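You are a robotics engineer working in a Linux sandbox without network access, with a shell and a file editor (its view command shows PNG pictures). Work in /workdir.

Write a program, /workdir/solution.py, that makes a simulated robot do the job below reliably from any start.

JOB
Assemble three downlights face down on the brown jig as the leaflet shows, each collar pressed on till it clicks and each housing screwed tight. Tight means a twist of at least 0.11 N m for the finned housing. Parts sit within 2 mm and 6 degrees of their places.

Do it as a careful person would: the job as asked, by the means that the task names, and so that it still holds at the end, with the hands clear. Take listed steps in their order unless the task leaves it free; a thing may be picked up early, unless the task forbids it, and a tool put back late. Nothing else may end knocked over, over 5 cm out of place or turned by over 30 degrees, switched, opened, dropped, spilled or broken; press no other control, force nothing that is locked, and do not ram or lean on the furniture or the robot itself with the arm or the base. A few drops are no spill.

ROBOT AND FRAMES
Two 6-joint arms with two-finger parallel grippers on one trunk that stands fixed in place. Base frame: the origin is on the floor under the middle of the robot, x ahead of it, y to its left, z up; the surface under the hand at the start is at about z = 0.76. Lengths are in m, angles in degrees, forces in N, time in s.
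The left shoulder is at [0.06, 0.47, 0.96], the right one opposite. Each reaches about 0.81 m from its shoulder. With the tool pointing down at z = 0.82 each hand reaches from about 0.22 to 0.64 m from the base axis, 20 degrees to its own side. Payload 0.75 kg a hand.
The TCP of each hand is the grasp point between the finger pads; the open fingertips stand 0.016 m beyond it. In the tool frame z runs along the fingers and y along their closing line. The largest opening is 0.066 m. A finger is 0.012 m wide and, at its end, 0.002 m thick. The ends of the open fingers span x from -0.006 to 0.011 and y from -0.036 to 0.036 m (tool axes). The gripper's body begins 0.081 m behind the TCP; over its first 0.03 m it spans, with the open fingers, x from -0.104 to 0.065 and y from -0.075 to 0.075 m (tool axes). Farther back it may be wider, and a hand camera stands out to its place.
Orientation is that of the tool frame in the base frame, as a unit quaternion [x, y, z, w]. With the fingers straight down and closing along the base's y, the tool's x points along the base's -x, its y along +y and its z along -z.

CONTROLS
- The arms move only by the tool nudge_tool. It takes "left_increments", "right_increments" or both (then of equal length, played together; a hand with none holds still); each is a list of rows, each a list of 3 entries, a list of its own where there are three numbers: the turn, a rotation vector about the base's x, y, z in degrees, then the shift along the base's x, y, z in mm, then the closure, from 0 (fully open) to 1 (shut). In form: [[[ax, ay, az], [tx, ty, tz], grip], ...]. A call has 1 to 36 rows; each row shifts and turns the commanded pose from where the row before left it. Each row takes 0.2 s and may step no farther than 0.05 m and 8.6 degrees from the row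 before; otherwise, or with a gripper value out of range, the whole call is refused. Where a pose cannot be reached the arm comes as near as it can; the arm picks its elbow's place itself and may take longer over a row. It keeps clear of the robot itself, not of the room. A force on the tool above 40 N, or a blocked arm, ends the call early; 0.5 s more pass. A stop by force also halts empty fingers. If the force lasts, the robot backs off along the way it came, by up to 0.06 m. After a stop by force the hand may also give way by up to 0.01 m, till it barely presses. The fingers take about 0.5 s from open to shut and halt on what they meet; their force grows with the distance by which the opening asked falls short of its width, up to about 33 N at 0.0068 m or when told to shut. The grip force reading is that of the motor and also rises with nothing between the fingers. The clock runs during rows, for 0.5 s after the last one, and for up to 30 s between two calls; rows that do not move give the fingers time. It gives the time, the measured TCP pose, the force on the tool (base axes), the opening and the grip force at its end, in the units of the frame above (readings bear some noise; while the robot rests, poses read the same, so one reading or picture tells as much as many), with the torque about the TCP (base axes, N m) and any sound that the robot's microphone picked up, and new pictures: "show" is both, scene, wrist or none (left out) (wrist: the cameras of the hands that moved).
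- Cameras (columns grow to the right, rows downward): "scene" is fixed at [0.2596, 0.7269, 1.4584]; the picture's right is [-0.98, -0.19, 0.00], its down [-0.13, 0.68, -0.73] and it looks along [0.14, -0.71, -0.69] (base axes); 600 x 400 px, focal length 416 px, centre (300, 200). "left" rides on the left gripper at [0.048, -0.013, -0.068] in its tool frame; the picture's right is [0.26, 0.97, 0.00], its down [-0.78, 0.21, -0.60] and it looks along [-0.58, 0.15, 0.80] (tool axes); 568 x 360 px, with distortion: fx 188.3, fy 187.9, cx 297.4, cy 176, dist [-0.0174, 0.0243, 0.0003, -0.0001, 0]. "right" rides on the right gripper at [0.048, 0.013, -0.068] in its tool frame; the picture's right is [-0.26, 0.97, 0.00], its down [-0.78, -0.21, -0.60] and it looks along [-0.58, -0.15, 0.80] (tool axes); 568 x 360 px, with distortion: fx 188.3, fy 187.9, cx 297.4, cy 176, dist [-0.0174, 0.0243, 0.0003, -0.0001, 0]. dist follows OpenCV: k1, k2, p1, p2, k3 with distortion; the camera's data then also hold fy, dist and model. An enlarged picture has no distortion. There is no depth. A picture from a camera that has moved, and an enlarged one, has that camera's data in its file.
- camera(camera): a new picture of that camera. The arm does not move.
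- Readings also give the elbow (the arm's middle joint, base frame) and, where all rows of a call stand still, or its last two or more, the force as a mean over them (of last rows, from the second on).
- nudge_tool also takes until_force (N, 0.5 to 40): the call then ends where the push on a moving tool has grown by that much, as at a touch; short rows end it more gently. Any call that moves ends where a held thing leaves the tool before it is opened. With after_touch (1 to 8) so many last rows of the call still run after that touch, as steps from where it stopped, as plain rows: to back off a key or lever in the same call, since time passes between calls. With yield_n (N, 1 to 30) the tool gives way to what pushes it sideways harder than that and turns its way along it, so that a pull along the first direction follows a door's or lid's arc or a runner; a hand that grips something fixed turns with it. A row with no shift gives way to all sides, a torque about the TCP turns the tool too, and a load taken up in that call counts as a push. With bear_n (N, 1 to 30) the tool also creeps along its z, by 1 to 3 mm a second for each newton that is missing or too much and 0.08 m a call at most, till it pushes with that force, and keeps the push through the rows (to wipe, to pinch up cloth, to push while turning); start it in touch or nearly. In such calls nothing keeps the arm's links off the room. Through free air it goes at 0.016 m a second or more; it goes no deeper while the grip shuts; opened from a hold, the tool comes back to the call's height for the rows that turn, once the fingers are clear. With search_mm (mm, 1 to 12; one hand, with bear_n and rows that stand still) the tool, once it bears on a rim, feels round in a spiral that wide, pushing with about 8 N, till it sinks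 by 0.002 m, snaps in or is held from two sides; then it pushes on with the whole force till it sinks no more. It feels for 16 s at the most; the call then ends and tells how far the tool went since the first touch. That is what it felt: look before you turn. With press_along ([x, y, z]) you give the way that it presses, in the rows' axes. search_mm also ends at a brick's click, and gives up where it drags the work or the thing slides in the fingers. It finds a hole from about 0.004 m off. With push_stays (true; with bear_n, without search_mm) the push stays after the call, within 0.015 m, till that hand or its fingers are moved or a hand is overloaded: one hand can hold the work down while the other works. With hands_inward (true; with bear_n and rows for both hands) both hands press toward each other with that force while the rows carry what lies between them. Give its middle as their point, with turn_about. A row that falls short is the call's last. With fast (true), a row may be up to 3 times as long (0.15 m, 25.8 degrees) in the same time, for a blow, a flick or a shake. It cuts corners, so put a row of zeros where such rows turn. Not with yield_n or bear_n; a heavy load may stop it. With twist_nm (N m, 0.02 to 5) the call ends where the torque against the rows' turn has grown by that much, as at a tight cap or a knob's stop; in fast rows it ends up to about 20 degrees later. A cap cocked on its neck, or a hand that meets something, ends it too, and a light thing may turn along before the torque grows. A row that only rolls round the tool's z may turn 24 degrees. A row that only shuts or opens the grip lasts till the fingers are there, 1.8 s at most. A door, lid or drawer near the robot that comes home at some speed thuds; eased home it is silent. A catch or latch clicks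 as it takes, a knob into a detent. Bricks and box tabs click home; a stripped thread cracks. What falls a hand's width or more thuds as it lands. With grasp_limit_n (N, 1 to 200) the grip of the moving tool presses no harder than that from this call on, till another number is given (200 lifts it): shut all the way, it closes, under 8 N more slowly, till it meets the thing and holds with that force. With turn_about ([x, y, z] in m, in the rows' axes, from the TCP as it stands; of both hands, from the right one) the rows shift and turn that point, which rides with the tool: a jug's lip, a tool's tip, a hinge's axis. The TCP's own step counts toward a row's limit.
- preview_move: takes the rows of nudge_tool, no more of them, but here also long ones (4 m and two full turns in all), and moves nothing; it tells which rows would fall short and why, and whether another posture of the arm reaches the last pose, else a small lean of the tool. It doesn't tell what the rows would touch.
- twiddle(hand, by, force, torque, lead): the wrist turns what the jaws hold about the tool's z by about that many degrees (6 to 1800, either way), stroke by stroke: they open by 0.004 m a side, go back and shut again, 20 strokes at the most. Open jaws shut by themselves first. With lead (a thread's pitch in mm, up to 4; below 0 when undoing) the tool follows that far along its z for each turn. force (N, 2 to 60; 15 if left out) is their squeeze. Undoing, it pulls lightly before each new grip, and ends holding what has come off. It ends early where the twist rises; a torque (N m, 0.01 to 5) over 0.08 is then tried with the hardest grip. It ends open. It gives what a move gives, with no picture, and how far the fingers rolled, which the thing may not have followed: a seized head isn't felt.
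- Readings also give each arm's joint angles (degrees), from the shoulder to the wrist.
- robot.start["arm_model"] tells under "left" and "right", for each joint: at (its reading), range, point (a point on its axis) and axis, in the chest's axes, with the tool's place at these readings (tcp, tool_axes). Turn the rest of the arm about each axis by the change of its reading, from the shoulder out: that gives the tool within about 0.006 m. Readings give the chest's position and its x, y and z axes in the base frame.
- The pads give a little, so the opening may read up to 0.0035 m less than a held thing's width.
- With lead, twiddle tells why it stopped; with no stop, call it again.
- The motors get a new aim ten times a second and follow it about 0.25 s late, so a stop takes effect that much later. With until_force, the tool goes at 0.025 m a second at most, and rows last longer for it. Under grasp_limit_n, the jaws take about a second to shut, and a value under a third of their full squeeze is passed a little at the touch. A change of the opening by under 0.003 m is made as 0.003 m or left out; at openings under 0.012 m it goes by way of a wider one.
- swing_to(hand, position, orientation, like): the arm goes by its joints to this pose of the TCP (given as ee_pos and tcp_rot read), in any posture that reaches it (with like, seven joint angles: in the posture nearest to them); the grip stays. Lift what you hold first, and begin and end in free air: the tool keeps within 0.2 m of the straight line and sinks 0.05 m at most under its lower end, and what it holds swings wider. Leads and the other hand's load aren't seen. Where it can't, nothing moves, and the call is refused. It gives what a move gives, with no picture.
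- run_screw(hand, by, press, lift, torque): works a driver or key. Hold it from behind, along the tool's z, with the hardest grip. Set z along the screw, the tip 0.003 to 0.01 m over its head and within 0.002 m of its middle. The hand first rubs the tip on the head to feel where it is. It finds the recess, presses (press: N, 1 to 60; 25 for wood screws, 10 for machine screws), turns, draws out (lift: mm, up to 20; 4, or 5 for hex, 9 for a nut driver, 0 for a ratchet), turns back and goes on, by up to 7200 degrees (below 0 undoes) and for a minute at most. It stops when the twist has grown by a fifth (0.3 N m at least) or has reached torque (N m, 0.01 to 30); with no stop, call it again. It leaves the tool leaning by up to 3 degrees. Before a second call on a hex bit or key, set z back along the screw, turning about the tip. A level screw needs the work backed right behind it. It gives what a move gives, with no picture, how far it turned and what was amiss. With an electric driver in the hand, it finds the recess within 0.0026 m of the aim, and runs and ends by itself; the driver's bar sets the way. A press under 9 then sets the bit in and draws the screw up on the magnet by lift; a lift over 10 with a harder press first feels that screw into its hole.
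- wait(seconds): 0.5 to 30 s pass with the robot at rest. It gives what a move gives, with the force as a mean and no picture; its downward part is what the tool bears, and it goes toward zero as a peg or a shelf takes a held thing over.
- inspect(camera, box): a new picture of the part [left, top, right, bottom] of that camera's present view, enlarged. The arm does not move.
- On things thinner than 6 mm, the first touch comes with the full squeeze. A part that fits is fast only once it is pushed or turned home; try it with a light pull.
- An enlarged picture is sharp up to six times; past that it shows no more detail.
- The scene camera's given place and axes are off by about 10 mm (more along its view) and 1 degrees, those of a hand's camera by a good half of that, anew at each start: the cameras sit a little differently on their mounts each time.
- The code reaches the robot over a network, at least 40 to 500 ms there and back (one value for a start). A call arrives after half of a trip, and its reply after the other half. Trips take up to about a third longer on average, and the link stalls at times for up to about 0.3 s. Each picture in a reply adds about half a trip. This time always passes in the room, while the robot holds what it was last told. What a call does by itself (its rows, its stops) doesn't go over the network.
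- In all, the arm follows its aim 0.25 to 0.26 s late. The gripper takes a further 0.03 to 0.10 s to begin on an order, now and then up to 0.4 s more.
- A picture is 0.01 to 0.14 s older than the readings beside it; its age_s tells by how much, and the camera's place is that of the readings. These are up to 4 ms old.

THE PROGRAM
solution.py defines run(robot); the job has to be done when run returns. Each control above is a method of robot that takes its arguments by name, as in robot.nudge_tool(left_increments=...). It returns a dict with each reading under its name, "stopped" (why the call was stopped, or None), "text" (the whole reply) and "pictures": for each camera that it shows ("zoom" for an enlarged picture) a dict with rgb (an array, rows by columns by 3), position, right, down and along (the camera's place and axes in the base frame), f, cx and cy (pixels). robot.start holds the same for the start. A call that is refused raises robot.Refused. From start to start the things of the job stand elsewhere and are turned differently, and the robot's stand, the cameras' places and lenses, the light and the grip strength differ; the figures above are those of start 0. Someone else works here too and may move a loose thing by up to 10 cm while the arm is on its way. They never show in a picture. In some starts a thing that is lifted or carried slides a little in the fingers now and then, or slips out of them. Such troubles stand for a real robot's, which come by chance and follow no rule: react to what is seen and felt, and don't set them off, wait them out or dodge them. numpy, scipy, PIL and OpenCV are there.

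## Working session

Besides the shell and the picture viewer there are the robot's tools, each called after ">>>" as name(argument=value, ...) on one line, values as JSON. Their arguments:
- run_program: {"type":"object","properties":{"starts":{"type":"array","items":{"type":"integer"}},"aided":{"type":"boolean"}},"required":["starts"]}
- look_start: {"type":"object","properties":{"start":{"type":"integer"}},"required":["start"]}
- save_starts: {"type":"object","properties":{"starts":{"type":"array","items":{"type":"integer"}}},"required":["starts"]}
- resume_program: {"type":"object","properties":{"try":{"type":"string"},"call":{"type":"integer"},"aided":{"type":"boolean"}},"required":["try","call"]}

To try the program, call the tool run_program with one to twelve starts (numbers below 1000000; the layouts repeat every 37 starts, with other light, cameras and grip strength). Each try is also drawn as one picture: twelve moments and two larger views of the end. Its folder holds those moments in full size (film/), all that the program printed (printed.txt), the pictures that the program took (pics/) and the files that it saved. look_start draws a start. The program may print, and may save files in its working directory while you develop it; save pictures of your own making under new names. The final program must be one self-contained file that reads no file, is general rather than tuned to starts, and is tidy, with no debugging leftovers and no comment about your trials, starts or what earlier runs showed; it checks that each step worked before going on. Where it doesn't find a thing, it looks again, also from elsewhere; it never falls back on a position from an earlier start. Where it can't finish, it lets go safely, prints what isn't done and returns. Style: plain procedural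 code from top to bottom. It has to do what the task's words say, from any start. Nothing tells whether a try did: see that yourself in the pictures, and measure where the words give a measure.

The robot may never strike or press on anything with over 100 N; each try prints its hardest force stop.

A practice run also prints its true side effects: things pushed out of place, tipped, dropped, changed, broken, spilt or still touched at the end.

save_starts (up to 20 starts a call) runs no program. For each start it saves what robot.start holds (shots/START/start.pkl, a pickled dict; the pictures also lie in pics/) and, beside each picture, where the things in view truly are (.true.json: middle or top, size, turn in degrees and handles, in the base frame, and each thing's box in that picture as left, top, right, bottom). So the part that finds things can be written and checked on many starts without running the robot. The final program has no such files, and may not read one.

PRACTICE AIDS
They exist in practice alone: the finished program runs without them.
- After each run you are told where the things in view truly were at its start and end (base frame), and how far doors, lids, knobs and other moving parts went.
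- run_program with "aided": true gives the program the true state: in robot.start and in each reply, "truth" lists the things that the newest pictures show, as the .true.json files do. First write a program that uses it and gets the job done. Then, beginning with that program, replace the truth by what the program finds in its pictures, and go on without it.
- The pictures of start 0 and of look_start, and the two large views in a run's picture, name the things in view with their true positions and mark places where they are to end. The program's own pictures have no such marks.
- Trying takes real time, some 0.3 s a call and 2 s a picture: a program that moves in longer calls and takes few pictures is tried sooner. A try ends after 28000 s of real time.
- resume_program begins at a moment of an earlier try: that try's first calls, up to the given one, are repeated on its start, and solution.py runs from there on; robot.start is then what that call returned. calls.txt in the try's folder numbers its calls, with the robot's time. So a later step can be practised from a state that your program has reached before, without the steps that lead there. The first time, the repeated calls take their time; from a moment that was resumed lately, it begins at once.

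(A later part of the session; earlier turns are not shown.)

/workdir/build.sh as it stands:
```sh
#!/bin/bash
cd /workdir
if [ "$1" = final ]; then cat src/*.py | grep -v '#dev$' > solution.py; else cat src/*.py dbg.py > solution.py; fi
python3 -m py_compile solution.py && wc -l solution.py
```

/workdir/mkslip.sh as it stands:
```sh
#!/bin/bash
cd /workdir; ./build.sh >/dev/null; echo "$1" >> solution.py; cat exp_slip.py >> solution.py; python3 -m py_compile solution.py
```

```bash
cd /workdir; cat src/f_survey.py src/g_plan.py
```

```text
# ---------------------------------------------------------------- finding the parts and the leaflet

SURVEY_BOX = (117, 0, 477, 228)
# A kind's edges may also be found on the kinds before it, so those are told first. With the least score.
LEAST_SCORES = {'ring': 0.57, 'housing': 0.42, 'bowl': 0.74, 'collar': 0.68, 'led': 0.76, 'lens': 0.76}
FALLEN_SCORE = 0.5


def station_pose(world, station):
    return shifted(world['jig'], [0, station * PITCH * MM, 0])


def grounded(world, places):
    """The places at the height of the table or, where it lies under them, of the jig."""
    x, y, _ = (places - world['jig'][:3, 3]).T / MM
    on_jig = (x > JIG_NEAR) & (x < JIG_FAR) & (np.abs(y) < JIG_END)
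    return np.c_[places[:, :2], TABLE + on_jig * JIG_TOP * MM]


def take_arm(robot, world, side):
    """The arm of this side, with the other one out of its way."""
    park(robot, world['arms'][-side])
    return world['arms'][side]


def viewpoint(arm, place, turn):
    """A pose high above the table from which the camera has this place in the middle of its picture."""
    heading = bearing(arm, place) / 2 + turn
    for lean in np.arange(0, 36, 5) * DEG:
        back = 0.27 * np.tan(lean + 0.2) - 0.05 - 0.06 * np.sin(lean)
        pose = pointing(place + about_z(heading) @ [-back, 0, 0.19], heading, lean)
        if np.isfinite(strain(arm, pose)):
            break
    return pose


def look_over(robot, world, places, turn=0.0):
    """Views of these places on the table, each by the arm of its side."""
    views = []
    for x, y in places:
        arm = take_arm(robot, world, 1 if y > 0 else -1)
        if arm['opening'] < OPEN:
            set_fingers(robot, arm, OPEN)
        go_high(robot, arm, viewpoint(arm, np.array([np.clip(x, 0.26, 0.68), y, TABLE]), turn))
        views.append(look(robot, arm, SURVEY_BOX))
    return views


def table_grid(world, shift=0.0):
    """Places whose views cover the table, in a serpentine."""
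    rows = world['jig'][1, 3] + (np.arange(-2.5, 3) + shift) * 0.18
    return [(x, y) for k, y in enumerate(rows) for x in (0.28, 0.41, 0.54, 0.67)[::1 if k % 2 else -1]]


def candidates(world, view, kind, heading=0.0):
    """Scores and places of whatever in a view might be a part of this kind."""
    eye, shape = view['camera'][:3, 3], SHAPES[kind]
    tiles = grounded(world, eye + shift_grid(320, 320, 40))
    tiles = tiles[(np.abs(tiles[:, 0] - 0.49) < 0.31) & (np.linalg.norm(tiles - eye, axis=1) < 0.44)]
    busy = cv2.blur((np.linalg.norm(view['directions'], axis=2) > 0.7) * view['free'].astype(np.float32), (41, 41))
    shifts, found = shift_grid(20, 20, 2), []
    for tile in tiles[sample(busy, project(view, tiles + shape['top'] * UP)[0]) > 0.03]:
        scores = match(view, shape, frame(tile, heading * UP), shifts)[0]
        if scores.max() > 0.75 * LEAST_SCORES.get(kind, FALLEN_SCORE):
            found.append((scores.max(), tile + shifts[scores.argmax()]))
    return found


def assess(views, kind, place, heading=0.0):
    """How well the views bear out a part of this kind near a place: score, weight of the views, and place."""
    shape, shifts = SHAPES[kind], shift_grid(4, 4, 1)
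    scores, weights, places = [0.0], [0.02], [place]
    for view in views:
        distance = np.linalg.norm(view['camera'][:3, 3] - place)
        top = project(view, place[None] + shape['top'] * UP)[0]
        if distance < 0.46 and sample(view['free'], top)[0]:
            agreement, seen = match(view, shape, frame(place, heading * UP), shifts)
            best = agreement.argmax()
            scores.append(agreement[best])
            weights.append(seen[best] ** 4 * (0.3 / distance) ** 3)
            places.append(place + shifts[best])
    return np.average(scores, 0, weights), sum(weights), np.average(places, 0, weights)


def turned_to_ears(views, pose, step, doubt):
    """A ring's pose, which may be so many mm off, turned in steps to where the views show its ears."""
    ears, shifts = make_shape(EARS), shift_grid(doubt, doubt, 1)
    views = [view for view in views if np.linalg.norm((view['camera'] - pose)[:3, 3]) < 0.42]
    poses = [pose @ frame(turn=spin * UP) for spin in np.arange(-np.pi / 2, np.pi / 2, step)]
    return max(poses, key=lambda pose: sum(np.prod(match(view, ears, pose, shifts), 0).max() for view in views))


def is_vacant(world, kind, place):
    """Whether a part of this kind could lie here, given the stations and the parts that are known."""
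    taken = [(station_pose(world, k), 0.03) for k in (-1, 0, 1)]
    taken += [(part['pose'], SHAPES[part['kind']]['radius']) for part in world['parts'] if part['pose'] is not None]
    return all(np.linalg.norm(pose[:2, 3] - place[:2]) > radius + SHAPES[kind]['radius'] - 0.008
               for pose, radius in taken)


def find_parts(world, views):
    """Forgets the loose parts that the views show to be gone, and finds places for the missing ones."""
    for part in world['parts']:
        if part['pose'] is not None and part['station'] is None and not part['fallen']:
            score, weight, _ = assess(views, part['kind'], part['pose'][:3, 3])
            if weight > 0.6 and score < LEAST_SCORES[part['kind']] - 0.15:
                part['pose'] = None
    for kind, least in LEAST_SCORES.items():
        missing = [part for part in world['parts']
                   if part['kind'] == kind and part['pose'] is None and not part['fallen']]
        if not missing:
            continue
        places = []
        for _, place in sorted((one for view in views for one in candidates(world, view, kind)), key=lambda c: -c[0]):
            if is_vacant(world, kind, place) and all(np.linalg.norm(place - other) > 0.005 for other in places):
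                places.append(place)
        for score, _, place in sorted((assess(views, kind, place) for place in places), key=lambda a: -a[0]):
            if missing and score > least and is_vacant(world, kind, place):
                pose = frame(place)
                missing.pop()['pose'] = turned_to_ears(views, pose, 3 * DEG, 3) if kind == 'ring' else pose
                print('found', kind, round(score, 2), place)  #dev


def find_leaflet(world, views):
    """The pose of the middle of the leaflet's foot."""
    shifts, best = shift_grid(60, 260, 3), (-1, None)
    views = [view for view in views if view['camera'][0, 3] > 0.3]
    for yaw in np.arange(-6, 7, 2) * DEG:
        guess = frame(world['jig'][:3, 3] + [0.16, 0.1, 0], yaw * UP)
        agreement, seen = np.stack([match(view, LEAFLET_SHAPE, guess, shifts) for view in views], 1)
        scores = (agreement * (0.2 + 0.8 * seen)).sum(0) / (seen.sum(0) + 0.5)
        if scores.max() > best[0]:
            best = scores.max(), shifted(guess, shifts[scores.argmax()])
    print('leaflet', round(best[0], 2), best[1][:3, 3] - world['jig'][:3, 3])  #dev
    return best[1]


def seat_pose(world, kind, station):
    """Where a part belongs at a station, with a ring's ears along the jig."""
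    return station_pose(world, station) @ frame(PARTS[kind]['seat'] * MM * UP, np.pi / 2 * UP)


def stacked(world, station):
    """The shapes and poses of the parts at a station, by their kinds."""
    return {part['kind']: (SHAPES[part['kind']], part['pose']) for part in world['parts'] if part['station'] == station}


def search_rounds(world, part):
    """Places to look at, and from which side: around where a part was last seen, then twice the whole table."""
    x, y = part['last seen'][:2]
    nearby = [(x, y), (x + 0.09, y + 0.08), (x - 0.09, y + 0.08), (x - 0.09, y - 0.08), (x + 0.09, y - 0.08)]
    return (nearby, 0), (table_grid(world, 0.3), 20 * DEG), (table_grid(world, -0.3), -20 * DEG)


def guess_seat(world, part):
    """The free seat, if there is one, that a missing part may lie on. It is offered twice at most."""
    kind = upright(part['kind'])
    for station in (-1, 0, 1):
        seat = seat_pose(world, kind, station)
        if (part['guesses'] < 2 and kind not in stacked(world, station)
                and np.linalg.norm(seat[:2, 3] - part['last seen'][:2]) < 0.04):
            part['guesses'] += 1
            return seat
    return None


def search(robot, world, part):
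    """Looks for a missing part that stands upright; tells whether it is found."""
    print(f'The {part["kind"]} is missing and is looked for.')
    for places, turn in search_rounds(world, part):
        find_parts(world, look_over(robot, world, places, turn))
        if part['pose'] is None:
            part['pose'] = guess_seat(world, part)
        if part['pose'] is not None:
            return True
    return False


# ---------------------------------------------------------------- keeping clear and choosing grips

HEADINGS = np.arange(-180, 180, 10) * DEG
LEANS = np.array([0, 8, 15, 21, 27, 32, 36, 40, 43, 46, 50, 54]) * DEG
HARD, BLOCKED = 14, 100  # costs of a grip that is better avoided, and of one that touches something
PAD_EDGE = 7.8 * MM
STAND_FRONT, STAND_TOP = 0.19, 0.83


def box_points(xs, ys, zs):
    return np.stack(np.meshgrid(xs, ys, zs), -1).reshape(-1, 3) * MM


BODY = np.vstack([box_points(np.linspace(-107, 68, 7), np.linspace(-78, 78, 7), [-78]),
                  box_points([27, 48], np.linspace(-38, 38, 5), [-58]),
                  box_points([62], np.linspace(-38, 38, 5), [-68]),
                  box_points([-107, 68], [-78, 0, 78], [-125]), box_points([-55, 55], [-55, 55], [-170, -220])])


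def finger_points(opening):
    """Points along the edges of both fingers, in the tool frame."""
    shares = np.array([0, 0.08, 0.17, 0.28, 0.4, 0.55, 0.75, 1, 1.3])[:, None, None]
    corners = [finger_corners(opening, side) for side in (-1, 1)]
    return np.vstack([(block[:4] + shares * (block[4:] - block[:4])).reshape(-1, 3) for block in corners])


def posts(world, apart_from=None):
    """Upright cylinders (x, y, top, radius) for the parts, pins and bosses, without those around a given axis."""
    pins = [(x, y, PIN_TOP, 3.5) for x, y in PINS] + [(0, 0, BOSS[1], BOSS[0] + 1)]
    things = [(station_pose(world, k), pins) for k in (-1, 0, 1)]
    for part in world['parts']:
        if part['pose'] is not None:
            shape = SHAPES[part['kind']]
            things.append((part['pose'], [(0, 0, 3, 35.5), (0, 0, 13, 24.7), (-38.5, 0, 11, 6.5), (38.5, 0, 11, 6.5)]
                           if part['kind'] == 'ring' else [(0, 0, shape['top'] / MM, shape['radius'] / MM)]))
    rows = np.vstack([np.c_[apply(pose, np.array(own)[:, :3] * MM), np.array(own)[:, 3] * MM] for pose, own in things])
    return rows if apart_from is None else rows[np.linalg.norm(rows[:, :2] - apart_from[:2], axis=1) > 0.005]


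def gaps(world, cylinders, points):
    """The least distance of the points from each of the cylinders, from the jig's board and from the leaflet."""
    aside = np.linalg.norm(points[:, None, :2] - cylinders[:, :2], axis=2) - cylinders[:, 3]
    x, y, z = (points - world['jig'][:3, 3]).T / MM
    board = np.max([JIG_NEAR - x, x - JIG_FAR, np.abs(y) - JIG_END, z - JIG_TOP], 0).min() * MM
    x, y, z = apply(inverse(world['leaflet']), points).T / MM
    in_front = z * np.cos(LEAFLET_SLOPE) - x * np.sin(LEAFLET_SLOPE)
    sheet = (np.max([in_front, np.abs(y) - LEAFLET_HALF, z - LEAFLET_TOP], 0).min() - 4) * MM
    return np.r_[np.maximum(aside, points[:, 2:] - cylinders[:, 2]).min(0), board, sheet]


def stand_gap(arm, pose, hand):
    """How far the hand's points stay from the zone around the robot's own stand, where the arm stops short."""
    x, _, z = apply(command_for(arm, joints_for(arm, pose)), hand).T
    return np.maximum(x - STAND_FRONT, z - STAND_TOP).min()


def grip_opening(kind):
    return min(OPEN, (PARTS[kind]['width'] + 11) * MM)


def grip_pose(kind, place, heading, lean):
    """The tool pose that holds a part of this kind standing at place."""
    axes, pad = leaning(heading, lean), (3 + 6 * abs(np.sin(lean))) * MM
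    height = PARTS[kind]['hold'] * MM + (PAD_EDGE - pad) * np.sin(lean)
    return frame(place + height * UP - axes @ [pad, 0, FINGERTIP], axes)


def surroundings(world, kind, place):
    """The points of a hand that is opened for a part of this kind, and the cylinders around the part's place."""
    cylinders = posts(world, apart_from=place)
    near = np.linalg.norm(cylinders[:, :2] - place[:2], axis=1) < 0.22
    return np.vstack([BODY, finger_points(grip_opening(kind))]), cylinders[near]


def pose_cost(world, arm, pose, hand, cylinders):
    """How awkward a tool pose is for the arm's joints and among the things around; infinite beyond reach."""
    cost = strain(arm, pose)
    if not np.isfinite(cost):
        return cost
    points = apply(pose, hand)
    room = np.r_[gaps(world, cylinders, points), points[:len(BODY), 2].min() - TABLE] / MM
    crowding = (np.clip(9 - room, 0, 12) / 3) ** 2 + HARD * (room < 1) + BLOCKED * (room < -1.5)
    return cost + crowding.sum() + HARD * np.clip(1 - stand_gap(arm, pose, hand) / 0.006, 0, 2)


def grip_costs(world, arm, kind, place, care=1.0, leans=LEANS):
    """For each heading and lean, how awkward it is to hold a part at this place; infinite beyond reach.

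    The more care the work there takes, the more a lean counts. So does a side from which it was hard to see.
    """
    costs, around = np.full((len(HEADINGS), len(leans)), np.inf), surroundings(world, kind, place)
    poor = [unit(eye - spot) for seen, spot, eye in world['poor views']
            if seen == kind and np.linalg.norm((spot - place)[:2]) < 0.02]
    for (row, column), _ in np.ndenumerate(costs):
        turn, lean = wrap(HEADINGS[row] - bearing(arm, place)), leans[column]
        if abs(turn) <= (88 if lean >= 0 else 112) * DEG:
            pose = grip_pose(kind, place, HEADINGS[row], lean)
            side = unit((pose @ arm['mount'])[:3, 3] - place)
            unclear = sum(7 * np.exp(-(np.linalg.norm(side - other) / 0.3) ** 2) for other in poor)
            costs[row, column] = (pose_cost(world, arm, pose, *around) + unclear
                                  + care * (lean / (18 * DEG)) ** 2 + (turn / (70 * DEG)) ** 2)
    return costs


def best_grip(costs):
    """The cheapest heading and lean."""
    row, column = np.unravel_index(costs.argmin(), costs.shape)
    return HEADINGS[row], LEANS[column]


def best_carry(arm, taking, leaving, turn=None, leans=LEANS):
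    """The cheapest way for an arm to take and leave a part at one lean, given both places' grip costs.

    A ring has to be turned by a given angle on the way, give or take half a turn.
    """
    total = taking[:, None] + leaving[None]
    if turn is not None:
        total[np.abs(wrap(HEADINGS[None] - HEADINGS[:, None] - turn, np.pi)) > 5.1 * DEG] = np.inf
    first, last, column = np.unravel_index(total.argmin(), total.shape)
    return {'cost': total.min(), 'arm': arm, 'heading': HEADINGS[first], 'end heading': HEADINGS[last],
            'lean': leans[column]}


def resting_places(world, kind, origin):
    """Some roomy places on the near half of the table for a part that is taken from origin."""
    near = world['jig'][0, 3] - 0.21
    places = np.array([(x, y, TABLE) for x in np.arange(near, 0.47, 0.015) for y in np.arange(-0.2, 0.21, 0.015)])
    cylinders = posts(world, apart_from=origin)
    cylinders[:, 2] = np.inf
    room = np.array([gaps(world, cylinders, place[None]).min() for place in places])
    merit = np.minimum(room, 0.09) - 0.15 * np.abs(places[:, 1]) - 0.15 * places[:, 0]
    chosen = []
    for k in np.argsort(-merit):
        if (room[k] > SHAPES[kind]['radius'] + 0.016 and len(chosen) < 7
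                and all(np.linalg.norm(places[k] - other) > 0.05 for other in chosen + [origin])):
            chosen.append(places[k])
    return chosen


def plan_carry(world, part, station=None):
    """The next carry for a part: to a station, or to a place on the table from where it can go on.

    Without a station it is only to be set aside.
    """
    kind, arms = part['kind'], list(world['arms'].values())
    taking = [grip_costs(world, arm, kind, part['pose'][:3, 3]) for arm in arms]
    carries, detour = [{'cost': np.inf}], 4 + 2 * part['carries']
    if station is not None:
        seat = seat_pose(world, kind, station)
        seating = [grip_costs(world, arm, kind, seat[:3, 3], PARTS[kind]['care']) for arm in arms]
        turn = heading_of(seat) - heading_of(part['pose']) if kind == 'ring' else None
        carries = [{**best_carry(*way, turn), 'place': None} for way in zip(arms, taking, seating)]
        if min(carry['cost'] for carry in carries) < np.min(taking) + np.min(seating) + detour:
            return min(carries, key=lambda carry: carry['cost'])
    for place in resting_places(world, kind, part['pose'][:3, 3]):
        resting = [grip_costs(world, arm, kind, place, care=0.5) for arm in arms]
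        onward = 0 if station is None else min(best_carry(*way)['cost'] for way in zip(arms, resting, seating))
        for arm, take, leave in zip(arms, taking, resting):
            carry = best_carry(arm, take, leave)
            carries.append({**carry, 'cost': carry['cost'] + onward + detour, 'place': place})
    return min(carries, key=lambda carry: carry['cost'])


def loose_parts(world):
    return [part for part in world['parts'] if part['station'] is None and part['pose'] is not None]


def awkwardness(world, part):
    """The cost of the best grip on a part where it lies."""
    return min(grip_costs(world, arm, part['kind'], part['pose'][:3, 3]).min() for arm in world['arms'].values())


def worst_neighbour(world, part):
    """The loose part, if there is one, that makes it hard to grip this one."""
    worst, best = None, awkwardness(world, part) - 4
    for other in loose_parts(world) if best + 4 > HARD else []:
        if other is not part and np.linalg.norm(other['pose'][:3, 3] - part['pose'][:3, 3]) < 0.2:
            cost = awkwardness({**world, 'parts': [one for one in world['parts'] if one is not other]}, part)
            if cost < best and awkwardness(world, other) < BLOCKED:
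                worst, best = other, cost
    return worst


def travel(robot, world, arm, goal):
    """Lifts the hand and what it holds just clear of the things on its way, crosses over, and lowers it to goal."""
    here, cylinders = tool_pose(arm), posts(world)
    hand = np.vstack([BODY, finger_points(max(arm['opening'], arm['width']))])
    if arm['load']:
        reach = 46 if arm['load']['kind'] == 'ring' else SHAPES[arm['load']['kind']]['radius'] / MM
        rim = np.vstack([circle(reach, 0, count=16)[0], circle(reach / 2, 0, count=6)[0]])
        hand = np.vstack([hand, apply(arm['held'], rim)])
    for level in TABLE + np.arange(0.025 if arm['load'] else 0.095, 0.24, 0.01):
        ends = [within_reach(arm, shifted(pose, max(0.0, level - pose[2, 3]) * UP)) for pose in (here, goal)]
        way = [apply(pose, hand) for pose in ramp(arm, *ends, 0.015)]
        if all(min(gaps(world, cylinders, points).min(), points[:, 2].min() - TABLE) > 0.012 for points in way):
            break
    reply = move(robot, arm, *ends, pace=0.03 if arm['load'] else 0.045)
    return reply if reply['stopped'] or ends[1][2, 3] < goal[2, 3] + 0.002 else move(robot, arm, goal, pace=0.015)
```

```bash
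cd /workdir; cat src/h_handle.py
```

```text
# ---------------------------------------------------------------- taking parts and setting them down

LYING = np.array([3 * MM, 3 * MM, 1.5 * MM, 0.6 * DEG, 0.6 * DEG, 4 * DEG])
FIXED = np.array([1.8 * MM, 1.8 * MM, 1.5 * MM, 0.5 * DEG, 0.5 * DEG, 2 * DEG])
HELD = np.array([1.5 * MM, 1.5 * MM, 1.5 * MM, 2 * DEG, 2 * DEG, 3 * DEG])
LOOSE = np.array([5 * MM, 5 * MM, 5 * MM, 10 * DEG, 10 * DEG, 10 * DEG])


def outline(kind, pose, margin):
    """Points around a part, this many mm clear of it."""
    radius = max(SHAPES[kind]['radius'], np.abs(SHAPES[kind]['points'][:, :2]).max()) / MM + margin
    return apply(pose, np.vstack([circle(radius, z, count=12)[0] for z in (0, SHAPES[kind]['top'] / MM)]))


def station_outline(world, station):
    return outline('ring', seat_pose(world, 'ring', station), 3)


def attitudes(kind, pose, most):
    """The pose tipped about its grip in all directions by up to so much, and a housing also turned by part of a fin."""
    grip = frame(PARTS[kind]['hold'] * MM * UP) if kind in PARTS else np.eye(4)
    tilts = [tilt for tilt in shift_grid(most / DEG, most / DEG, 8) / MM * DEG if np.linalg.norm(tilt) <= most]
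    spins = np.arange(-11.25, 11, 2.25 if len(tilts) == 1 else 5.625) * DEG if kind == 'housing' else [0]
    return [pose @ grip @ frame(turn=tilt) @ frame(turn=spin * UP) @ inverse(grip) for tilt in tilts for spin in spins]


def is_edge_on(view, shape, pose):
    """Whether the eye is so nearly level with a part's top that any straight edge would bear out its rims."""
    return unit(apply(inverse(pose), view['camera'][:3, 3]) - shape['top'] * UP)[2] < np.sin(13 * DEG)


def locate(view, kind, guess, slack, others=()):
    """Searches a view for a part in the neighbourhood of a guess, and fits its pose."""
    shape, camera, reach = SHAPES[kind], view['camera'], 3 * slack[0] / MM
    pixel = np.linalg.norm(guess[:3, 3] - camera[:3, 3]) / view['f'] / MM
    blur = max(1.4, reach / pixel / 22)
    rough = {**view, 'directions': edge_directions(smooth(view['rgb'], blur), 0.14 / blur)}
    layers = np.array([shift_grid(reach, reach, 1.4 * blur * pixel) + [0, 0, depth * reach * MM]
                       for depth in (-0.6, -0.3, 0, 0.3, 0.6)]) @ camera[:3, :3].T
    doubt, starts = 0.01 * ((layers / slack[:3]) ** 2).sum(2), []
    for pose in attitudes(kind, guess, 2.5 * slack[3]):
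        scores = match(rough, shape, pose, layers.reshape(-1, 3), others)[0].reshape(doubt.shape) - doubt
        scores -= 0.3 * is_edge_on(view, shape, pose)
        starts += [(row.max(), pose, shifts[row.argmax()]) for row, shifts in zip(scores, layers)]
    fits = [refine(view, shape, pose, slack, (3 * blur, 2 * blur, 4, 2.5, 1.5), others, shifted(pose, shift))
            for _, pose, shift in sorted(starts, key=lambda start: -start[0])[:6]]
    fit = max(fits, key=lambda fit: fit['share'] - 0.01 * np.sum(((fit['pose'] - guess)[:3, 3] / slack[:3]) ** 2))
    if slack[0] < 7 * MM: LOG.append(('locate', TAG[0], kind, view, guess, slack, [p for _, p in others], fit))  #dev
    if slack[0] < 7 * MM: print('    ', TAG[0], 'LOOSE' * (slack is LOOSE), kind, round(fit['share'], 2), difference(fit['pose'], guess) / np.repeat([MM, DEG], 3))  #dev
    return fit


def sight(world, view, kind, guess, slack):
    """Fits a part's pose in a view, and tells whether it is found and whether it is clear to see.

    A part that isn't plainly where it should be is sought more widely. A poor view is noted, to be avoided.
    """
    fit, plain = locate(view, kind, guess, slack), PARTS[kind]['plain']
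    if fit['share'] < plain:
        wide = locate(view, kind, guess, LOOSE)
        if wide['share'] > max(fit['share'] + 0.12, plain - 0.06) and not is_edge_on(view, SHAPES[kind], wide['pose']):
            fit = wide
    fit['found'], fit['clear'] = fit['share'] > plain - 0.22, fit['share'] > plain - 0.1
    if fit['found'] and kind == 'ring':
        fit['pose'] = turned_to_ears([view], fit['pose'], 0.5 * DEG, 0)
    if not fit['clear']:
        print('   POOR view', kind, round(fit['share'], 2))  #dev
        world['poor views'].append((kind, guess[:3, 3], view['camera'][:3, 3]))
    return fit


def lose(part):
    part['last seen'], part['pose'] = part['pose'][:3, 3], None


def clearance(kind):
    """The shift that takes the open fingers from around a part to well above it."""
    return (SHAPES[kind]['top'] + (14 - PARTS[kind]['hold']) * MM) * UP


def rise_clear(robot, arm, kind):
    move(robot, arm, within_reach(arm, shifted(tool_pose(arm), clearance(kind))), pace=0.012)


def let_go(robot, arm):
    """Takes the push off what is held, opens the fingers and lifts them clear."""
    part = arm['load']
    relax(robot, arm)
    part['pose'], arm['load'] = levelled(tool_pose(arm) @ arm['held']), None
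    set_fingers(robot, arm, grip_opening(part['kind']) - 2 * MM)
    rise_clear(robot, arm, part['kind'])


def is_gripped(arm, kind):
    return abs(arm['width'] / MM - PARTS[kind]['width']) < 3


def fetch(robot, world, part, carry):
    """Looks closely at a part and grips it, if it still is where the carry was planned from; tells whether it did."""
    arm, kind, planned = carry['arm'], part['kind'], part['pose']
    hold = PARTS[kind]['hold'] * MM * UP

    def above(height):
        place = apply(part['pose'], hold) - hold + height * UP
        return grip_pose(kind, place, carry['heading'], carry['lean'])

    over = SHAPES[kind]['top'] - hold[2]
    arm['opening'] = grip_opening(kind)
    travel(robot, world, arm, above(over + 0.025))
    for last in (False, True):
        TAG[0] = 'fetch'  #dev
        fit = sight(world, look_at(robot, arm, outline(kind, part['pose'], 12)), kind, part['pose'], LYING)
        if not fit['found']:
            lose(part)
            return False
        part['pose'], change = fit['pose'], difference(fit['pose'], planned)
        if np.linalg.norm(change[:2]) > 0.007 or (kind == 'ring' and abs(change[5]) > 7 * DEG):
            return False
        if not last:
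            move(robot, arm, within_reach(arm, above(over + 0.006)), pace=0.006)
    descend(robot, arm, above(0))
    set_fingers(robot, arm, (PARTS[kind]['width'] - 10) * MM)
    print('   width', arm['width'], difference(tool_pose(arm), above(0)) / np.repeat([MM, DEG], 3))  #dev
    arm['load'], arm['held'] = part, inverse(tool_pose(arm)) @ part['pose']
    gripped = is_gripped(arm, kind)
    if gripped:
        arm['held'] = shifted(arm['held'], [0, -apply(arm['held'], hold)[1], 0])
    else:
        print(f'The grip on the {kind} has missed.')
        world['poor views'].append((kind, part['pose'][:3, 3], (above(0) @ arm['mount'])[:3, 3]))
        let_go(robot, arm)
    lose(part)
    return gripped


def still_held(arm):
    """Whether the part is still in the fingers; if it isn't, it is marked as fallen around the hand."""
    part = arm['load']
    if part and not is_gripped(arm, part['kind']):
        part.update({'last seen': tool_pose(arm)[:3, 3], 'fallen': True, 'guesses': 0, 'carries': 0})
        arm['load'] = None
        print(f'The {part["kind"]} has slipped out of the fingers.')
        print('   lost at', arm['width'], part['last seen'], CLOCK())  #dev
    return arm['load'] is not None


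def sight_held(robot, world, arm, also=np.zeros((0, 3))):
    """Looks how the part sits in the fingers, and returns the view, which also holds the given points."""
    kind = arm['load']['kind']
    view = look_at(robot, arm, np.vstack([outline(kind, tool_pose(arm) @ arm['held'], 6), also]))
    TAG[0] = 'held'  #dev
    fit = sight(world, view, kind, view['tool'] @ arm['held'], HELD)
    if fit['found']:
        arm['held'] = inverse(view['tool']) @ fit['pose']
    return view


def facing(arm, place, heading):
    """The pose of the held part that stands level at place while the tool has this heading."""
    closing = inverse(arm['held'])[:2, 1]
    return frame(place, (heading + np.pi / 2 - np.arctan2(closing[1], closing[0])) * UP)


def holding(arm, pose, height=0.0):
    """The tool pose that holds the part this high above a pose."""
    return shifted(pose @ inverse(arm['held']), height * UP)


def can_hold(arm, pose):
    """Whether the arm can bring the part to a pose, as it sits in the fingers."""
    return np.isfinite(strain(arm, holding(arm, pose)))


def best_spot(world, arm):
    """The roomy place and the heading that suit the present grip best; else the place that the part came from."""
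    part, spots = arm['load'], []
    for place in resting_places(world, part['kind'], tool_pose(arm)[:3, 3]) + [part['last seen']]:
        around = surroundings(world, part['kind'], place)
        for turn in np.arange(-80, 81, 10) * DEG:
            heading = bearing(arm, place) + turn
            cost = pose_cost(world, arm, holding(arm, facing(arm, place, heading)), *around)
            spots.append((cost + (turn / (70 * DEG)) ** 2 + HARD * (place is part['last seen']), place, heading))
    return min(spots, key=lambda spot: spot[0])[1:]


def set_down(robot, world, arm, place, heading):
    """Puts the held part down at a place, or at a better one if that has got out of reach."""
    part = arm['load']

    def above(height):
        return holding(arm, facing(arm, place, heading), height)

    if not can_hold(arm, facing(arm, place, heading)):
        place, heading = best_spot(world, arm)
    travel(robot, world, arm, above(0.014))
    if still_held(arm):
        sight_held(robot, world, arm)
        move(robot, arm, above(0.006), above(-0.002), pace=0.003)
    if still_held(arm) and (tool_pose(arm) @ arm['held'])[2, 3] > place[2] + 0.002:
        move(robot, arm, above(-0.006), pace=0.002)
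    if still_held(arm):
        print('   set down', (tool_pose(arm) @ arm['held'])[:3, 3] / MM - place / MM)  #dev
        let_go(robot, arm)
        part['pose'][2, 3] = place[2]


def find_seat(world, view, kind, station, pose):
    """Where a view puts the seat of a part that now has this pose, going by the jig or by the ring on it."""
    others = {**stacked(world, station), kind: (SHAPES[kind], pose)}
    base, nominal = ('jig', station_pose(world, station)) if kind == 'ring' else ('ring', others.pop('ring')[1])
    TAG[0] = 'base'  #dev
    fit = locate(view, base, nominal, FIXED, list(others.values()))
    return shifted(seat_pose(world, kind, station), (fit['pose'] - nominal)[:3, 3] * (fit['share'] > 0.35))


def sight_seat(robot, world, arm, station, heading):
    """Looks at the held part and at the station; returns the seated pose for a tool of about this heading."""
    kind = arm['load']['kind']
    view = sight_held(robot, world, arm, station_outline(world, station))
    return turned_for(arm, find_seat(world, view, kind, station, view['tool'] @ arm['held']), heading)


def turned_for(arm, seat, heading):
    """A seat, turned as far as the held part allows to suit a tool of this heading."""
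    free = facing(arm, seat[:3, 3], heading)
    if arm['load']['kind'] != 'ring':
        return free
    return free @ frame(turn=wrap(heading_of(seat) - heading_of(free), np.pi) * UP)


def standing_off(kind, pose, seat):
    """How high the highest point of a part's foot stands above its seat."""
    return pose[2, 3] - seat[2, 3] + SHAPES[kind]['radius'] * np.linalg.norm(pose[:2, 2])


def insert(robot, world, carry, station):
    """Brings the held part onto its seat at a station; tells whether it got there."""
    arm, heading = carry['arm'], carry['end heading']
    kind = arm['load']['kind']
    free, correction = PARTS[kind]['free'] * MM, np.zeros(3)
    seat = turned_for(arm, seat_pose(world, kind, station), heading)
    if not can_hold(arm, seat):
        return False
    travel(robot, world, arm, holding(arm, seat, 0.05 if kind == 'housing' else free + 0.016))
    if still_held(arm):
        seat = sight_seat(robot, world, arm, station, heading)
        move(robot, arm, within_reach(arm, holding(arm, seat, free + 0.005)), pace=0.005)
    for _ in range(5):
        if not still_held(arm):
            break
        goal = shifted(sight_seat(robot, world, arm, station, heading), correction)
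        if not can_hold(arm, goal):
            break
        print('   aim', (tool_pose(arm) @ arm['held'] - goal)[:3, 3] / MM)  #dev
        move(robot, arm, holding(arm, goal, free), holding(arm, goal, -0.002), pace=0.002)
        if not still_held(arm):
            break
        seat = sight_seat(robot, world, arm, station, heading)
        pose = tool_pose(arm) @ arm['held']
        miss = (seat - pose)[:3, 3]
        print('   down', -miss / MM, 'off', round(standing_off(kind, pose, seat) / MM, 1), TRUTH(seat))  #dev
        if standing_off(kind, pose, seat) < 1.8 * MM:
            return True
        correction += 0.5 * np.clip(miss, -3 * MM, 3 * MM) * [1, 1, np.linalg.norm(miss[:2]) < MM]
        move(robot, arm, shifted(tool_pose(arm), max(free + 0.006 + miss[2], 0.005) * UP), pace=0.005)
    return False


def sight_placed(robot, world, arm, part, station):
    """Looks at a part that stands free at a station, if need be from other sides, till it is clear to see.

    Returns its pose, or None, and its seat as the best view has it.
    """
    kind, fits = part['kind'], []
    over = part['pose'][:3, 3] + clearance(kind)
    for again in (False, True, True, True):
        if again:
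            travel(robot, world, arm, grip_pose(kind, over, *best_grip(grip_costs(world, arm, kind, over, care=0.4))))
        view = look_at(robot, arm, np.vstack([outline(kind, part['pose'], 8), station_outline(world, station)]))
        seat = find_seat(world, view, kind, station, part['pose'])
        TAG[0] = 'after'  #dev
        guess = shifted(part['pose'], (seat - seat_pose(world, kind, station))[:3, 3])
        fits.append({**sight(world, view, kind, guess, HELD), 'seat': seat})
        if fits[-1]['clear']:
            break
    fit = max(fits, key=lambda fit: fit['share'])
    if fit['found']: print('   after', (fit['pose'] - fit['seat'])[:3, 3] / MM, 'off', round(standing_off(kind, fit['pose'], fit['seat']) / MM, 1), TRUTH(seat))  #dev
    return fit['pose'] if fit['found'] else None, fit['seat']


def is_seated(robot, world, arm, part, station):
    """Looks whether a part that was let go at a station sits on its seat, and notes where it is."""
    kind = part['kind']
    part['pose'] = frame(seat_pose(world, kind, station)[:3, 3], part['pose'][:3, :3])
    pose, seat = sight_placed(robot, world, arm, part, station)
    if pose is None:
        lose(part)
        return False
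    part['pose'] = pose
    aligned = kind != 'ring' or abs(wrap(heading_of(pose) - heading_of(seat), np.pi)) < 5 * DEG
    centred = np.linalg.norm((pose - seat)[:2, 3]) < 2 * MM
    return aligned and centred and -2.5 * MM < standing_off(kind, pose, seat) < 1.6 * MM


def press_home(robot, world, part):
    """Presses a collar down with a fingertip on either side of its nub; tells whether it clicked.

    A leaning hand's tips slide ahead as the wrist gives under the push, so they set down short of the middle.
    """
    place, station = part['pose'][:3, 3], part['station']
    costs = {side: grip_costs(world, arm, 'led', place + COLLAR_SHOULDER * UP) for side, arm in world['arms'].items()}
    side = min(costs, key=lambda side: costs[side].min())
    heading, lean = best_grip(costs[side])
    arm, axes = take_arm(robot, world, side), leaning(heading, lean)
    touch = axes @ [PAD_EDGE if lean else 0.003, 0, FINGERTIP] + axes[:, 2] * [0.019, 0.019, 0]
    for force in (20, 24, 28):
        travel(robot, world, arm, frame(place + (COLLAR_SHOULDER + 0.025) * UP - touch, axes))
        set_fingers(robot, arm, grip_opening('collar'))
        view = look_at(robot, arm, np.vstack([outline('collar', part['pose'], 5), station_outline(world, station)]))
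        top = find_seat(world, view, 'collar', station, part['pose'])[:3, 3] + COLLAR_SHOULDER * UP
        arm['opening'] = 0.023
        move(robot, arm, frame(top + 0.008 * UP - touch, axes), pace=0.005)
        move(robot, arm, frame(top - 0.002 * UP - touch, axes), pace=0.003)
        print('   touch', (tool_pose(arm)[:3, 3] + touch - top) / MM, arm['name'], lean / DEG)  #dev
        reply = drive(robot, arm, [arm['aim']] * 10, bear_n=force, press_along=[0, 0, -1])
        print('   press', force, (tool_pose(arm)[:3, 3] + touch - top) / MM, reply[arm['name'] + '_contact_force'])  #dev
        move(robot, arm, shifted(tool_pose(arm), 0.022 * UP), pace=0.008)
        if 'snap' in reply['text'] or 'click' in reply['text']:
            return True
    return False


def plan_strokes(world, part):
    """The arm, lean and headings from first to last that turn a housing farthest without strain."""
    best = {'merit': -np.inf}
    for arm in world['arms'].values():
        costs = grip_costs(world, arm, 'housing', part['pose'][:3, 3])
        for column, lean in enumerate(LEANS):
            for first in range(len(HEADINGS)):
                for count in range(1, 13):
                    merit = 14 * np.log(count) - costs[first - np.arange(count + 1), column].max()
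                    if merit > best['merit']:
                        best = {'merit': merit, 'arm': arm, 'lean': lean, 'first': HEADINGS[first],
                                'stroke': count * 10 * DEG}
    return best


def turn_housing(robot, world, plan, part, most):
    """Turns a housing stroke by stroke, clockwise by at most this angle or back by a negative one.

    Returns how far it went, and whether it stopped there against the twist in two strokes running.
    """
    arm, way = plan['arm'], np.sign(most)
    first = plan['first'] if way > 0 else plan['first'] - plan['stroke']

    def arc(start, end, step):
        shares = np.linspace(0, 1, 2 + int(abs(end - start) / step))[1:]
        return [grip_pose('housing', place, start + (end - start) * share, plan['lean']) for share in shares]

    arm['opening'] = OPEN
    travel(robot, world, arm, shifted(grip_pose('housing', part['pose'][:3, 3], first, plan['lean']), 0.035 * UP))
    view = look_at(robot, arm, outline('housing', part['pose'], 8))
    place = locate(view, 'housing', part['pose'], LYING)['pose'][:3, 3]
    height, total, stops = place[2], 0.0, 0
    move(robot, arm, grip_pose('housing', place, first, plan['lean']), pace=0.008)
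    while stops < 2 and abs(total) < abs(most):
        set_fingers(robot, arm, 0.04)
        before = tool_pose(arm)
        reply = follow(robot, arm, arc(first, first - way * plan['stroke'], 5 * DEG), twist_nm=TWIST[way])
        turn = -difference(tool_pose(arm), before)[5]
        print('   stroke', round(turn / DEG), round(total / DEG), arm['width'], reply[arm['name'] + '_ft_torque'], reply[arm['name'] + '_contact_force'], TRUTH(part['pose']))  #dev
        total, stops = total + turn, stops + 1 if reply['stopped'] else 0
        place[2] = height - np.clip(total / (2 * np.pi) * THREAD, -SCREW_TRAVEL, SCREW_TRAVEL)
        relax(robot, arm)
        set_fingers(robot, arm, OPEN)
        follow(robot, arm, arc(first - turn, first, 7 * DEG))
    rise_clear(robot, arm, 'housing')
    part['pose'] = levelled(frame(place, part['pose'][:3, :3]))
    return total, stops == 2


def screw_tight(robot, world, part):
    """Screws a housing down till it is tight, and tells whether it is. One that binds on the way is undone."""
    plan = plan_strokes(world, part)
    print('   strokes', plan['arm']['name'], plan['lean'] / DEG, plan['first'] / DEG, plan['stroke'] / DEG)  #dev
    take_arm(robot, world, plan['arm']['side'])
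    turned_by, tight = turn_housing(robot, world, plan, part, 1500 * DEG)
    pose, seat = sight_placed(robot, world, plan['arm'], part, part['station'])
    print('   tight', tight, round(turned_by / DEG))  #dev
    if tight and pose is not None and pose[2, 3] < seat[2, 3] - SCREW_TRAVEL + 1.5 * MM:
        return True
    turn_housing(robot, world, plan, part, -abs(turned_by) - 90 * DEG)
    return False
```

```bash
cd /workdir; cat src/hh_fallen.py src/i_run.py; cat exp_slip.py
```

```text
# ---------------------------------------------------------------- finding and righting a part that has fallen

STRAY = np.array([8 * MM, 8 * MM, 1.5 * MM, 0.6 * DEG, 0.6 * DEG, 8 * DEG])
STEEP, BACKWARD = [50 * DEG], [-40 * DEG]  # the leans between which a hand tips a part by a quarter turn


def is_toppled(kind):
    return kind.startswith('toppled')


def ways_to_lie(part):
    """The kinds that a part may be after a fall, each with the headings that look different."""
    kinds = [kind for kind in PARTS if upright(kind) == upright(part['kind'])]
    return [(kind, HEADINGS if is_toppled(kind) else [0.0]) for kind in kinds]


def leads(world, views, part):
    """The few places where the views best bear out a fallen part, whichever way it lies."""
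    found, places = [], []
    for kind, headings in ways_to_lie(part):
        for heading in headings:
            for _, place in (one for view in views for one in candidates(world, view, kind, heading)):
                if is_vacant(world, upright(kind), place) and gaps(world, np.zeros((0, 4)), place[None])[-1] > 0.012:
                    score, weight, place = assess(views, kind, place, heading)
                    found.append((score * weight / (weight + 0.3) - 0.1 * is_toppled(kind), place))
    for score, place in sorted(found, key=lambda one: -one[0]):
        if score > 0.3 and all(np.linalg.norm(place - other) > 0.025 for other in places):
            print('   lead', round(score, 2), place / MM)  #dev
            places.append(place)
    return places[:3]


def look_around(robot, world, kind, place):
    """Two close views, from different sides, of a place where a part of this kind may lie any way up."""
    over = place + (2 * SHAPES[kind]['radius'] + (20 - PARTS[kind]['hold']) * MM) * UP
    options = {side: grip_costs(world, arm, kind, over) for side, arm in world['arms'].items()}
    side = min(options, key=lambda side: options[side].min())
    arm, costs, views = take_arm(robot, world, side), options[side], []
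    arm['opening'] = OPEN
    while len(views) < 2 and costs.min() < BLOCKED:
        heading, lean = best_grip(costs)
        travel(robot, world, arm, grip_pose(kind, over, heading, lean))
        views.append(look_at(robot, arm, outline(kind, frame(place), 25)))
        costs[np.abs(wrap(HEADINGS - heading)) < 55 * DEG] += HARD
    return views


def examine(robot, world, part, place):
    """Looks closely whether a fallen part lies near a place, and notes which way up; tells whether it is there."""
    TAG[0] = 'examine'  #dev
    views, best = look_around(robot, world, upright(part['kind']), place), 0.0
    trial = {**world, 'poor views': []}
    for kind, headings in ways_to_lie(part) if views else []:
        pairs = [[locate(view, kind, frame(place, heading * UP), STRAY) for view in views] for heading in headings]
        pair = max(pairs, key=lambda fits: sum(fit['share'] for fit in fits))
        guess = max(pair, key=lambda fit: fit['share'])['pose']
        fits = sorted((sight(trial, view, kind, guess, LYING) for view in views), key=lambda fit: -fit['share'])
        share = np.mean([fit['share'] for fit in fits])
        print('   way', kind, np.array([fit['share'] for fit in fits]), fits[0]['pose'][:3, 3] / MM, round(heading_of(guess) / DEG), 'tilt', round(np.arccos(fits[0]['pose'][2, 2].clip(-1, 1)) / DEG), TRUTH(guess))  #dev
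        if fits[0]['clear'] and fits[-1]['found'] and share > best:
            best, part['kind'], part['pose'] = share, kind, fits[0]['pose']
    LOG.append(('examine', part['kind'], place, [{k: x for k, x in v.items() if k not in ('image', 'directions')} for v in views], TRUTH(frame(place))))  #dev
    return part['pose'] is not None


def places_to_examine(robot, world, part):
    """Yields places where a fallen part may lie: under where it was lost, where views suggest, on other parts."""
    kind, lost = upright(part['kind']), part['last seen']
    seat, below = guess_seat(world, part), grounded(world, lost[None])[0]
    if seat is not None or is_vacant(world, kind, below):
        yield below if seat is None else seat[:3, 3]
    print(f'The fallen {kind} is looked for.')
    for places, turn in search_rounds(world, part):
        yield from leads(world, look_over(robot, world, places, turn), part)
    for other in loose_parts(world):
        if upright(other['kind']) != kind and np.linalg.norm(other['pose'][:2, 3] - lost[:2]) < 0.13:
            yield other['pose'][:3, 3]


def tipping_costs(world, kind, place):
    """For each heading of a part at this place, what the grip for its next quarter turn costs."""
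    if kind in STEPS:
        return np.zeros(len(HEADINGS))
    leans = BACKWARD if is_toppled(kind) else STEEP
    costs = np.min([grip_costs(world, arm, kind, place, 0, leans)[:, 0] for arm in world['arms'].values()], 0)
    return costs if is_toppled(kind) else np.full(len(HEADINGS), costs.min())


def plan_righting(world, part):
    """The next carry for a fallen part: one that tips it a quarter turn, or one to a place where that is easier.

    Each way names the kind that it leaves, the leans at both ends, and by how many half turns the part's heading
    differs from the hand's.
    """
    kind, origin, carries = part['kind'], part['pose'][:3, 3], [{'cost': np.inf}]
    ways = ([(upright(kind), BACKWARD, STEEP, 0), (kind, LEANS, LEANS, 0), (kind, LEANS, LEANS, 1)] if is_toppled(kind)
            else [('toppled ' + upright(kind), STEEP, BACKWARD, 1), (kind, LEANS, LEANS, 0)])
    rest = {**world, 'parts': [other for other in world['parts'] if other is not part]}
    for then, first, last, halves in ways:
        askew = wrap(heading_of(part['pose']) + halves * np.pi - HEADINGS) * is_toppled(kind)
        for place in resting_places(rest, kind, origin):
            onward = np.roll(tipping_costs(rest, then, place), halves * len(HEADINGS) // 2)[:, None]
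            onward = onward + 9 + 2 * part['carries'] if then == kind else np.minimum(onward, 5)
            for arm in world['arms'].values():
                taking = grip_costs(world, arm, kind, origin, 0.2, first)
                taking[np.abs(askew) > 5.1 * DEG] = np.inf
                carry = best_carry(arm, taking, grip_costs(rest, arm, then, place, 0.2, last) + onward, leans=first)
                heading = carry['heading'] + askew[HEADINGS == carry['heading']][0]
                carries.append({**carry, 'heading': heading, 'place': place, 'then': then})
    return min(carries, key=lambda carry: carry['cost'])


# ---------------------------------------------------------------- the job

FASTENINGS = {'collar': press_home, 'housing': screw_tight}


def take(robot, world, part, carry):
    """Fetches a part for a carry that has been planned; tells whether it is in the fingers."""
    print(part['kind'], part['pose'][:3, 3], carry['arm']['name'], round(carry['cost'], 1), np.round([carry['heading'] / DEG, carry['end heading'] / DEG, carry['lean'] / DEG]), carry['place'], CLOCK())  #dev
    take_arm(robot, world, carry['arm']['side'])
    held = fetch(robot, world, part, carry)
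    part['carries'] += held
    return held


def set_upright(robot, world, part):
    """Finds a fallen part and tips it, a quarter turn at a time, till it is seen to stand the right way up."""
    for _ in range(12):
        places = places_to_examine(robot, world, part)
        if part['pose'] is None and not any(examine(robot, world, part, place) for place in places):
            return
        if part['kind'] in STEPS:
            part['fallen'] = False
            return
        print(f'The {part["kind"]} is being set upright.')
        carry, lie = plan_righting(world, part), SHAPES[part['kind']]['lie']
        if carry['cost'] >= BLOCKED:
            return
        if not is_toppled(part['kind']):
            part['pose'] = part['pose'] @ frame(turn=(carry['heading'] + np.pi - heading_of(part['pose'])) * UP)
        taken = take(robot, world, part, carry)
        if taken:
            arm, part['kind'] = carry['arm'], carry['then']
            arm['held'] = arm['held'] @ lie @ inverse(SHAPES[part['kind']].get('lie', np.eye(4)))
            set_down(robot, world, arm, carry['place'], carry['end heading'])
        if part['pose'] is not None and (not taken or part['kind'] in STEPS):
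            lose(part)


def is_ready(part):
    return part['pose'] is not None and not part['fallen']


def make_ready(robot, world, part):
    """Sees to it that a part's place is known and that it stands upright; tells whether it does."""
    if part['fallen']:
        set_upright(robot, world, part)
    elif part['pose'] is None:
        search(robot, world, part)
    return is_ready(part)


def set_aside(robot, world, part):
    """Moves a loose part to a roomy place."""
    for _ in range(3):
        carry = plan_carry(world, part) if make_ready(robot, world, part) else None
        if carry is None or carry['cost'] >= BLOCKED:
            return
        if take(robot, world, part, carry):
            set_down(robot, world, carry['arm'], carry['place'], carry['end heading'])
            if is_ready(part):
                return


def clear_the_way(robot, world, kind):
    """Before a step, moves the parts that it would shut in, and those that are in the way of its own."""
    built = [{'kind': kind, 'pose': seat_pose(world, kind, station), 'station': station} for station in (-1, 0, 1)]
    later = {**world, 'parts': world['parts'] + built}
    for part in loose_parts(world):
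        if part['pose'] is None or awkwardness(later, part) < HARD:
            continue
        for _ in range(2):
            neighbour = part['pose'] is not None and worst_neighbour(world, part)
            if neighbour:
                set_aside(robot, world, neighbour)
        if part['pose'] is not None and awkwardness(later, part) > max(HARD, awkwardness(world, part) + 3):
            set_aside(robot, world, part)


def fit_one(robot, world, kind, stations):
    """Fits one part of a kind at one of these stations; returns that station, or None if it didn't work out."""
    loose = [part for part in world['parts'] if upright(part['kind']) == kind and part['station'] is None]
    for _ in range(14):
        if not any(is_ready(part) for part in loose) and not make_ready(robot, world, loose[0]):
            return None
        plans = [(plan_carry(world, part, station), part, station)
                 for part in loose if is_ready(part) for station in stations]
        carry, part, station = min(plans, key=lambda plan: plan[0]['cost'])
        if carry['cost'] >= BLOCKED:
            print('The plan is blocked', kind, carry['cost'])  #dev
            return None
        arm, loose = carry['arm'], [part]
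        if not take(robot, world, part, carry):
            continue
        if carry['place'] is not None:
            set_down(robot, world, arm, carry['place'], carry['end heading'])
            continue
        if not insert(robot, world, carry, station):
            if still_held(arm):
                print(f'The {kind} does not go onto its seat and is put down for a new grip.')
                set_down(robot, world, arm, *best_spot(world, arm))
            continue
        let_go(robot, arm)
        stations = [station]
        if not is_seated(robot, world, arm, part, station):
            print(f'The {kind} does not sit right and is fitted anew.')
            continue
        part['station'] = station
        part['pose'] = frame(seat_pose(world, kind, station)[:3, 3], heading_of(part['pose']) * UP)
        if kind not in FASTENINGS or FASTENINGS[kind](robot, world, part):
            return station
        print(f'The {kind} could not be fastened and is fitted anew.')
        part['station'] = None
    return None


def assemble(robot, world):
    """Calibrates, finds the parts, and does each of the leaflet's steps at all stations; ends at one that fails."""
    arms = world['arms']
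    for arm in arms.values():
        relax(robot, arm)
    for side in (1, -1):
        world['jig'] = calibrate(robot, take_arm(robot, world, side), world['jig'])
        if world['jig'] is None:
            return
    views = look_over(robot, world, table_grid(world))
    LOG.append(('survey', views, world['jig'], {k: dict(a) for k, a in arms.items()}))  #dev
    world['leaflet'] = find_leaflet(world, views)
    find_parts(world, views)
    for part in world['parts']:
        if part['pose'] is None and not search(robot, world, part):
            break
    for kind in STEPS:
        clear_the_way(robot, world, kind)
        stations = [0, 1, -1]
        while stations:
            station = fit_one(robot, world, kind, stations[:1] if kind == 'housing' else stations)
            if station is None:
                return
            stations.remove(station)


def withdraw(robot, world):
    """Puts down whatever is still held, and takes both hands clear."""
    for arm in sorted(world['arms'].values(), key=lambda arm: arm['parked']):
        if still_held(arm):
            set_down(robot, world, arm, *best_spot(world, arm))
        park(robot, arm)


def report(world):
    """Prints what isn't done."""
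    for kind in STEPS:
        missing = sum(upright(part['kind']) == kind and part['station'] is None for part in world['parts'])
        if missing:
            print(f'Not done: {missing} of 3 of the kind "{kind}" not fitted.')
    if all(part['station'] is not None for part in world['parts']):
        print('All three downlights are assembled.')


def run(robot):
    robot = Spy(robot)  #dev
    parts = [{'kind': kind, 'pose': None, 'last seen': AHEAD, 'station': None, 'fallen': False, 'carries': 0,
              'guesses': 0} for kind in STEPS for _ in range(3)]
    arms = {1: new_arm(robot.start, 'left'), -1: new_arm(robot.start, 'right')}
    world = {'arms': arms, 'parts': parts, 'jig': None, 'leaflet': None, 'poor views': []}
    WORLD.append(world)  #dev
    for stage in (assemble, withdraw):
        try:
            stage(robot, world)
        except Exception as error:  # whatever ends the work, the hands still have to let go and come clear
            print('The work was broken off:', repr(error))
            print('The trace', __import__('traceback').format_exc())  #dev
        finally:  #dev
            save()  #dev
    report(world)

_play=play; SLIP={'rng':None,'n':0,'seen':set()}
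def play(robot,arm,commands,**options):
    import sys
    if SLIP['rng'] is None: SLIP['rng']=np.random.default_rng(int(abs(robot.start['left_ee_pos'][0]*1e4+robot.start['right_ee_pos'][1]*1e5))+SEED)
    rng,part=SLIP['rng'],arm['load']; f=sys._getframe(1); names=[]
    while f: names.append(f.f_code.co_name); f=f.f_back
    if part and part['kind'] in KINDS and not part['fallen'] and id(part) not in SLIP['seen'] and len(commands)>6 and ('travel' in names or 'insert' in names) and rng.random()<(P_TRAVEL if 'travel' in names else P_INSERT):
        k=rng.integers(2,len(commands)-2); keep=arm['opening']; SLIP['seen'].add(id(part))
        _play(robot,arm,commands[:k]); arm['opening']=min(OPEN,arm['width']+0.006)
        p=tool_pose(arm)@arm['held']
        _play(robot,arm,commands[k:k+3]); arm['opening']=keep
        reply=dict(_play(robot,arm,[arm['aim']])); reply['stopped']='let fall'
        print('The test lets fall a',part['kind'],'in','travel' if 'travel' in names else 'insert',(p[:3,3]/MM).round(),CLOCK())
        return reply
    return _play(robot,arm,commands,**options)
_make_ready=make_ready
def make_ready(robot,world,part):
    fallen=part['fallen']; ok=_make_ready(robot,world,part)
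    if fallen: print('The verdict',part['kind'],'ready' if ok else 'NOT READY',part['pose'] is not None and TRUTH(part['pose']),CLOCK())
    return ok
```

```bash
cd /workdir; ./mkslip.sh "SEED=1; KINDS=('lens','led','collar'); P_TRAVEL=0.3; P_INSERT=0.08"; tail -22 solution.py | head -3; cat st.py | head -40
```

```text
SEED=1; KINDS=('lens','led','collar'); P_TRAVEL=0.3; P_INSERT=0.08

_play=play; SLIP={'rng':None,'n':0,'seen':set()}
"""st.py run: compact digest of dev.txt"""
import re,glob,sys,numpy as np
def vec(s): return np.array([float(x) for x in s.split()])
for f in sorted(glob.glob(f'runs/{int(sys.argv[1]):03d}_*/dev.txt')):
    out=[]; odd=[]; found=[]
    for l in open(f):
        m=re.match(r'(ring|bowl|lens|collar|led|housing) \[.*?\] (\w+) (\S+) \[(.*?)\] (\S+)',l)
        if m: out.append(f" {m[1][:3]}:{m[2][0]}{vec(m[4])[2]:.0f}"+('' if m[5]=='None' else '>')); last=l
        elif l.startswith('found'): found.append(float(l.split()[2]))
        elif l.startswith('   down'): out[-1]+='d'
        elif l.startswith('   slid'): out[-1]+='s'
        elif l.startswith('   aim') and 'REP' in l: out[-1]+='/'
        elif l.startswith('   miss'): out[-1]+='m'
        elif 'POOR' in l: out[-1]+='P'
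        elif 'LOOSE' in l: out[-1]+='L'
        elif l.startswith('   press'): out[-1]+='p'
        elif l.startswith('   tight'): out[-1]+='T'+l.split()[2]
        elif l.startswith('   after'):
            o=float(re.search(r'off (\S+)',l)[1])
            if o>1.0: out[-1]+=f'[{o}]'
        elif l.startswith('The') or 'REFUSED' in l or 'Not' in l: out[-1:]=[(out[-1] if out else '')+' !'+l.strip()[:40]+'!']
        elif 'STOPPED' in l and 'torque' not in l and 'twist' not in l and 'left the tool' not in l: out[-1:]=[(out[-1] if out else '')+' S:'+l.strip()[8:70]]
        elif 'HEARD' in l and not re.search('snap|click',l): out[-1]+=' H:'+l.strip()[12:50]
    print(f.split('/')[1],f'found {len(found)}',''.join(out),last.split()[-1])
```

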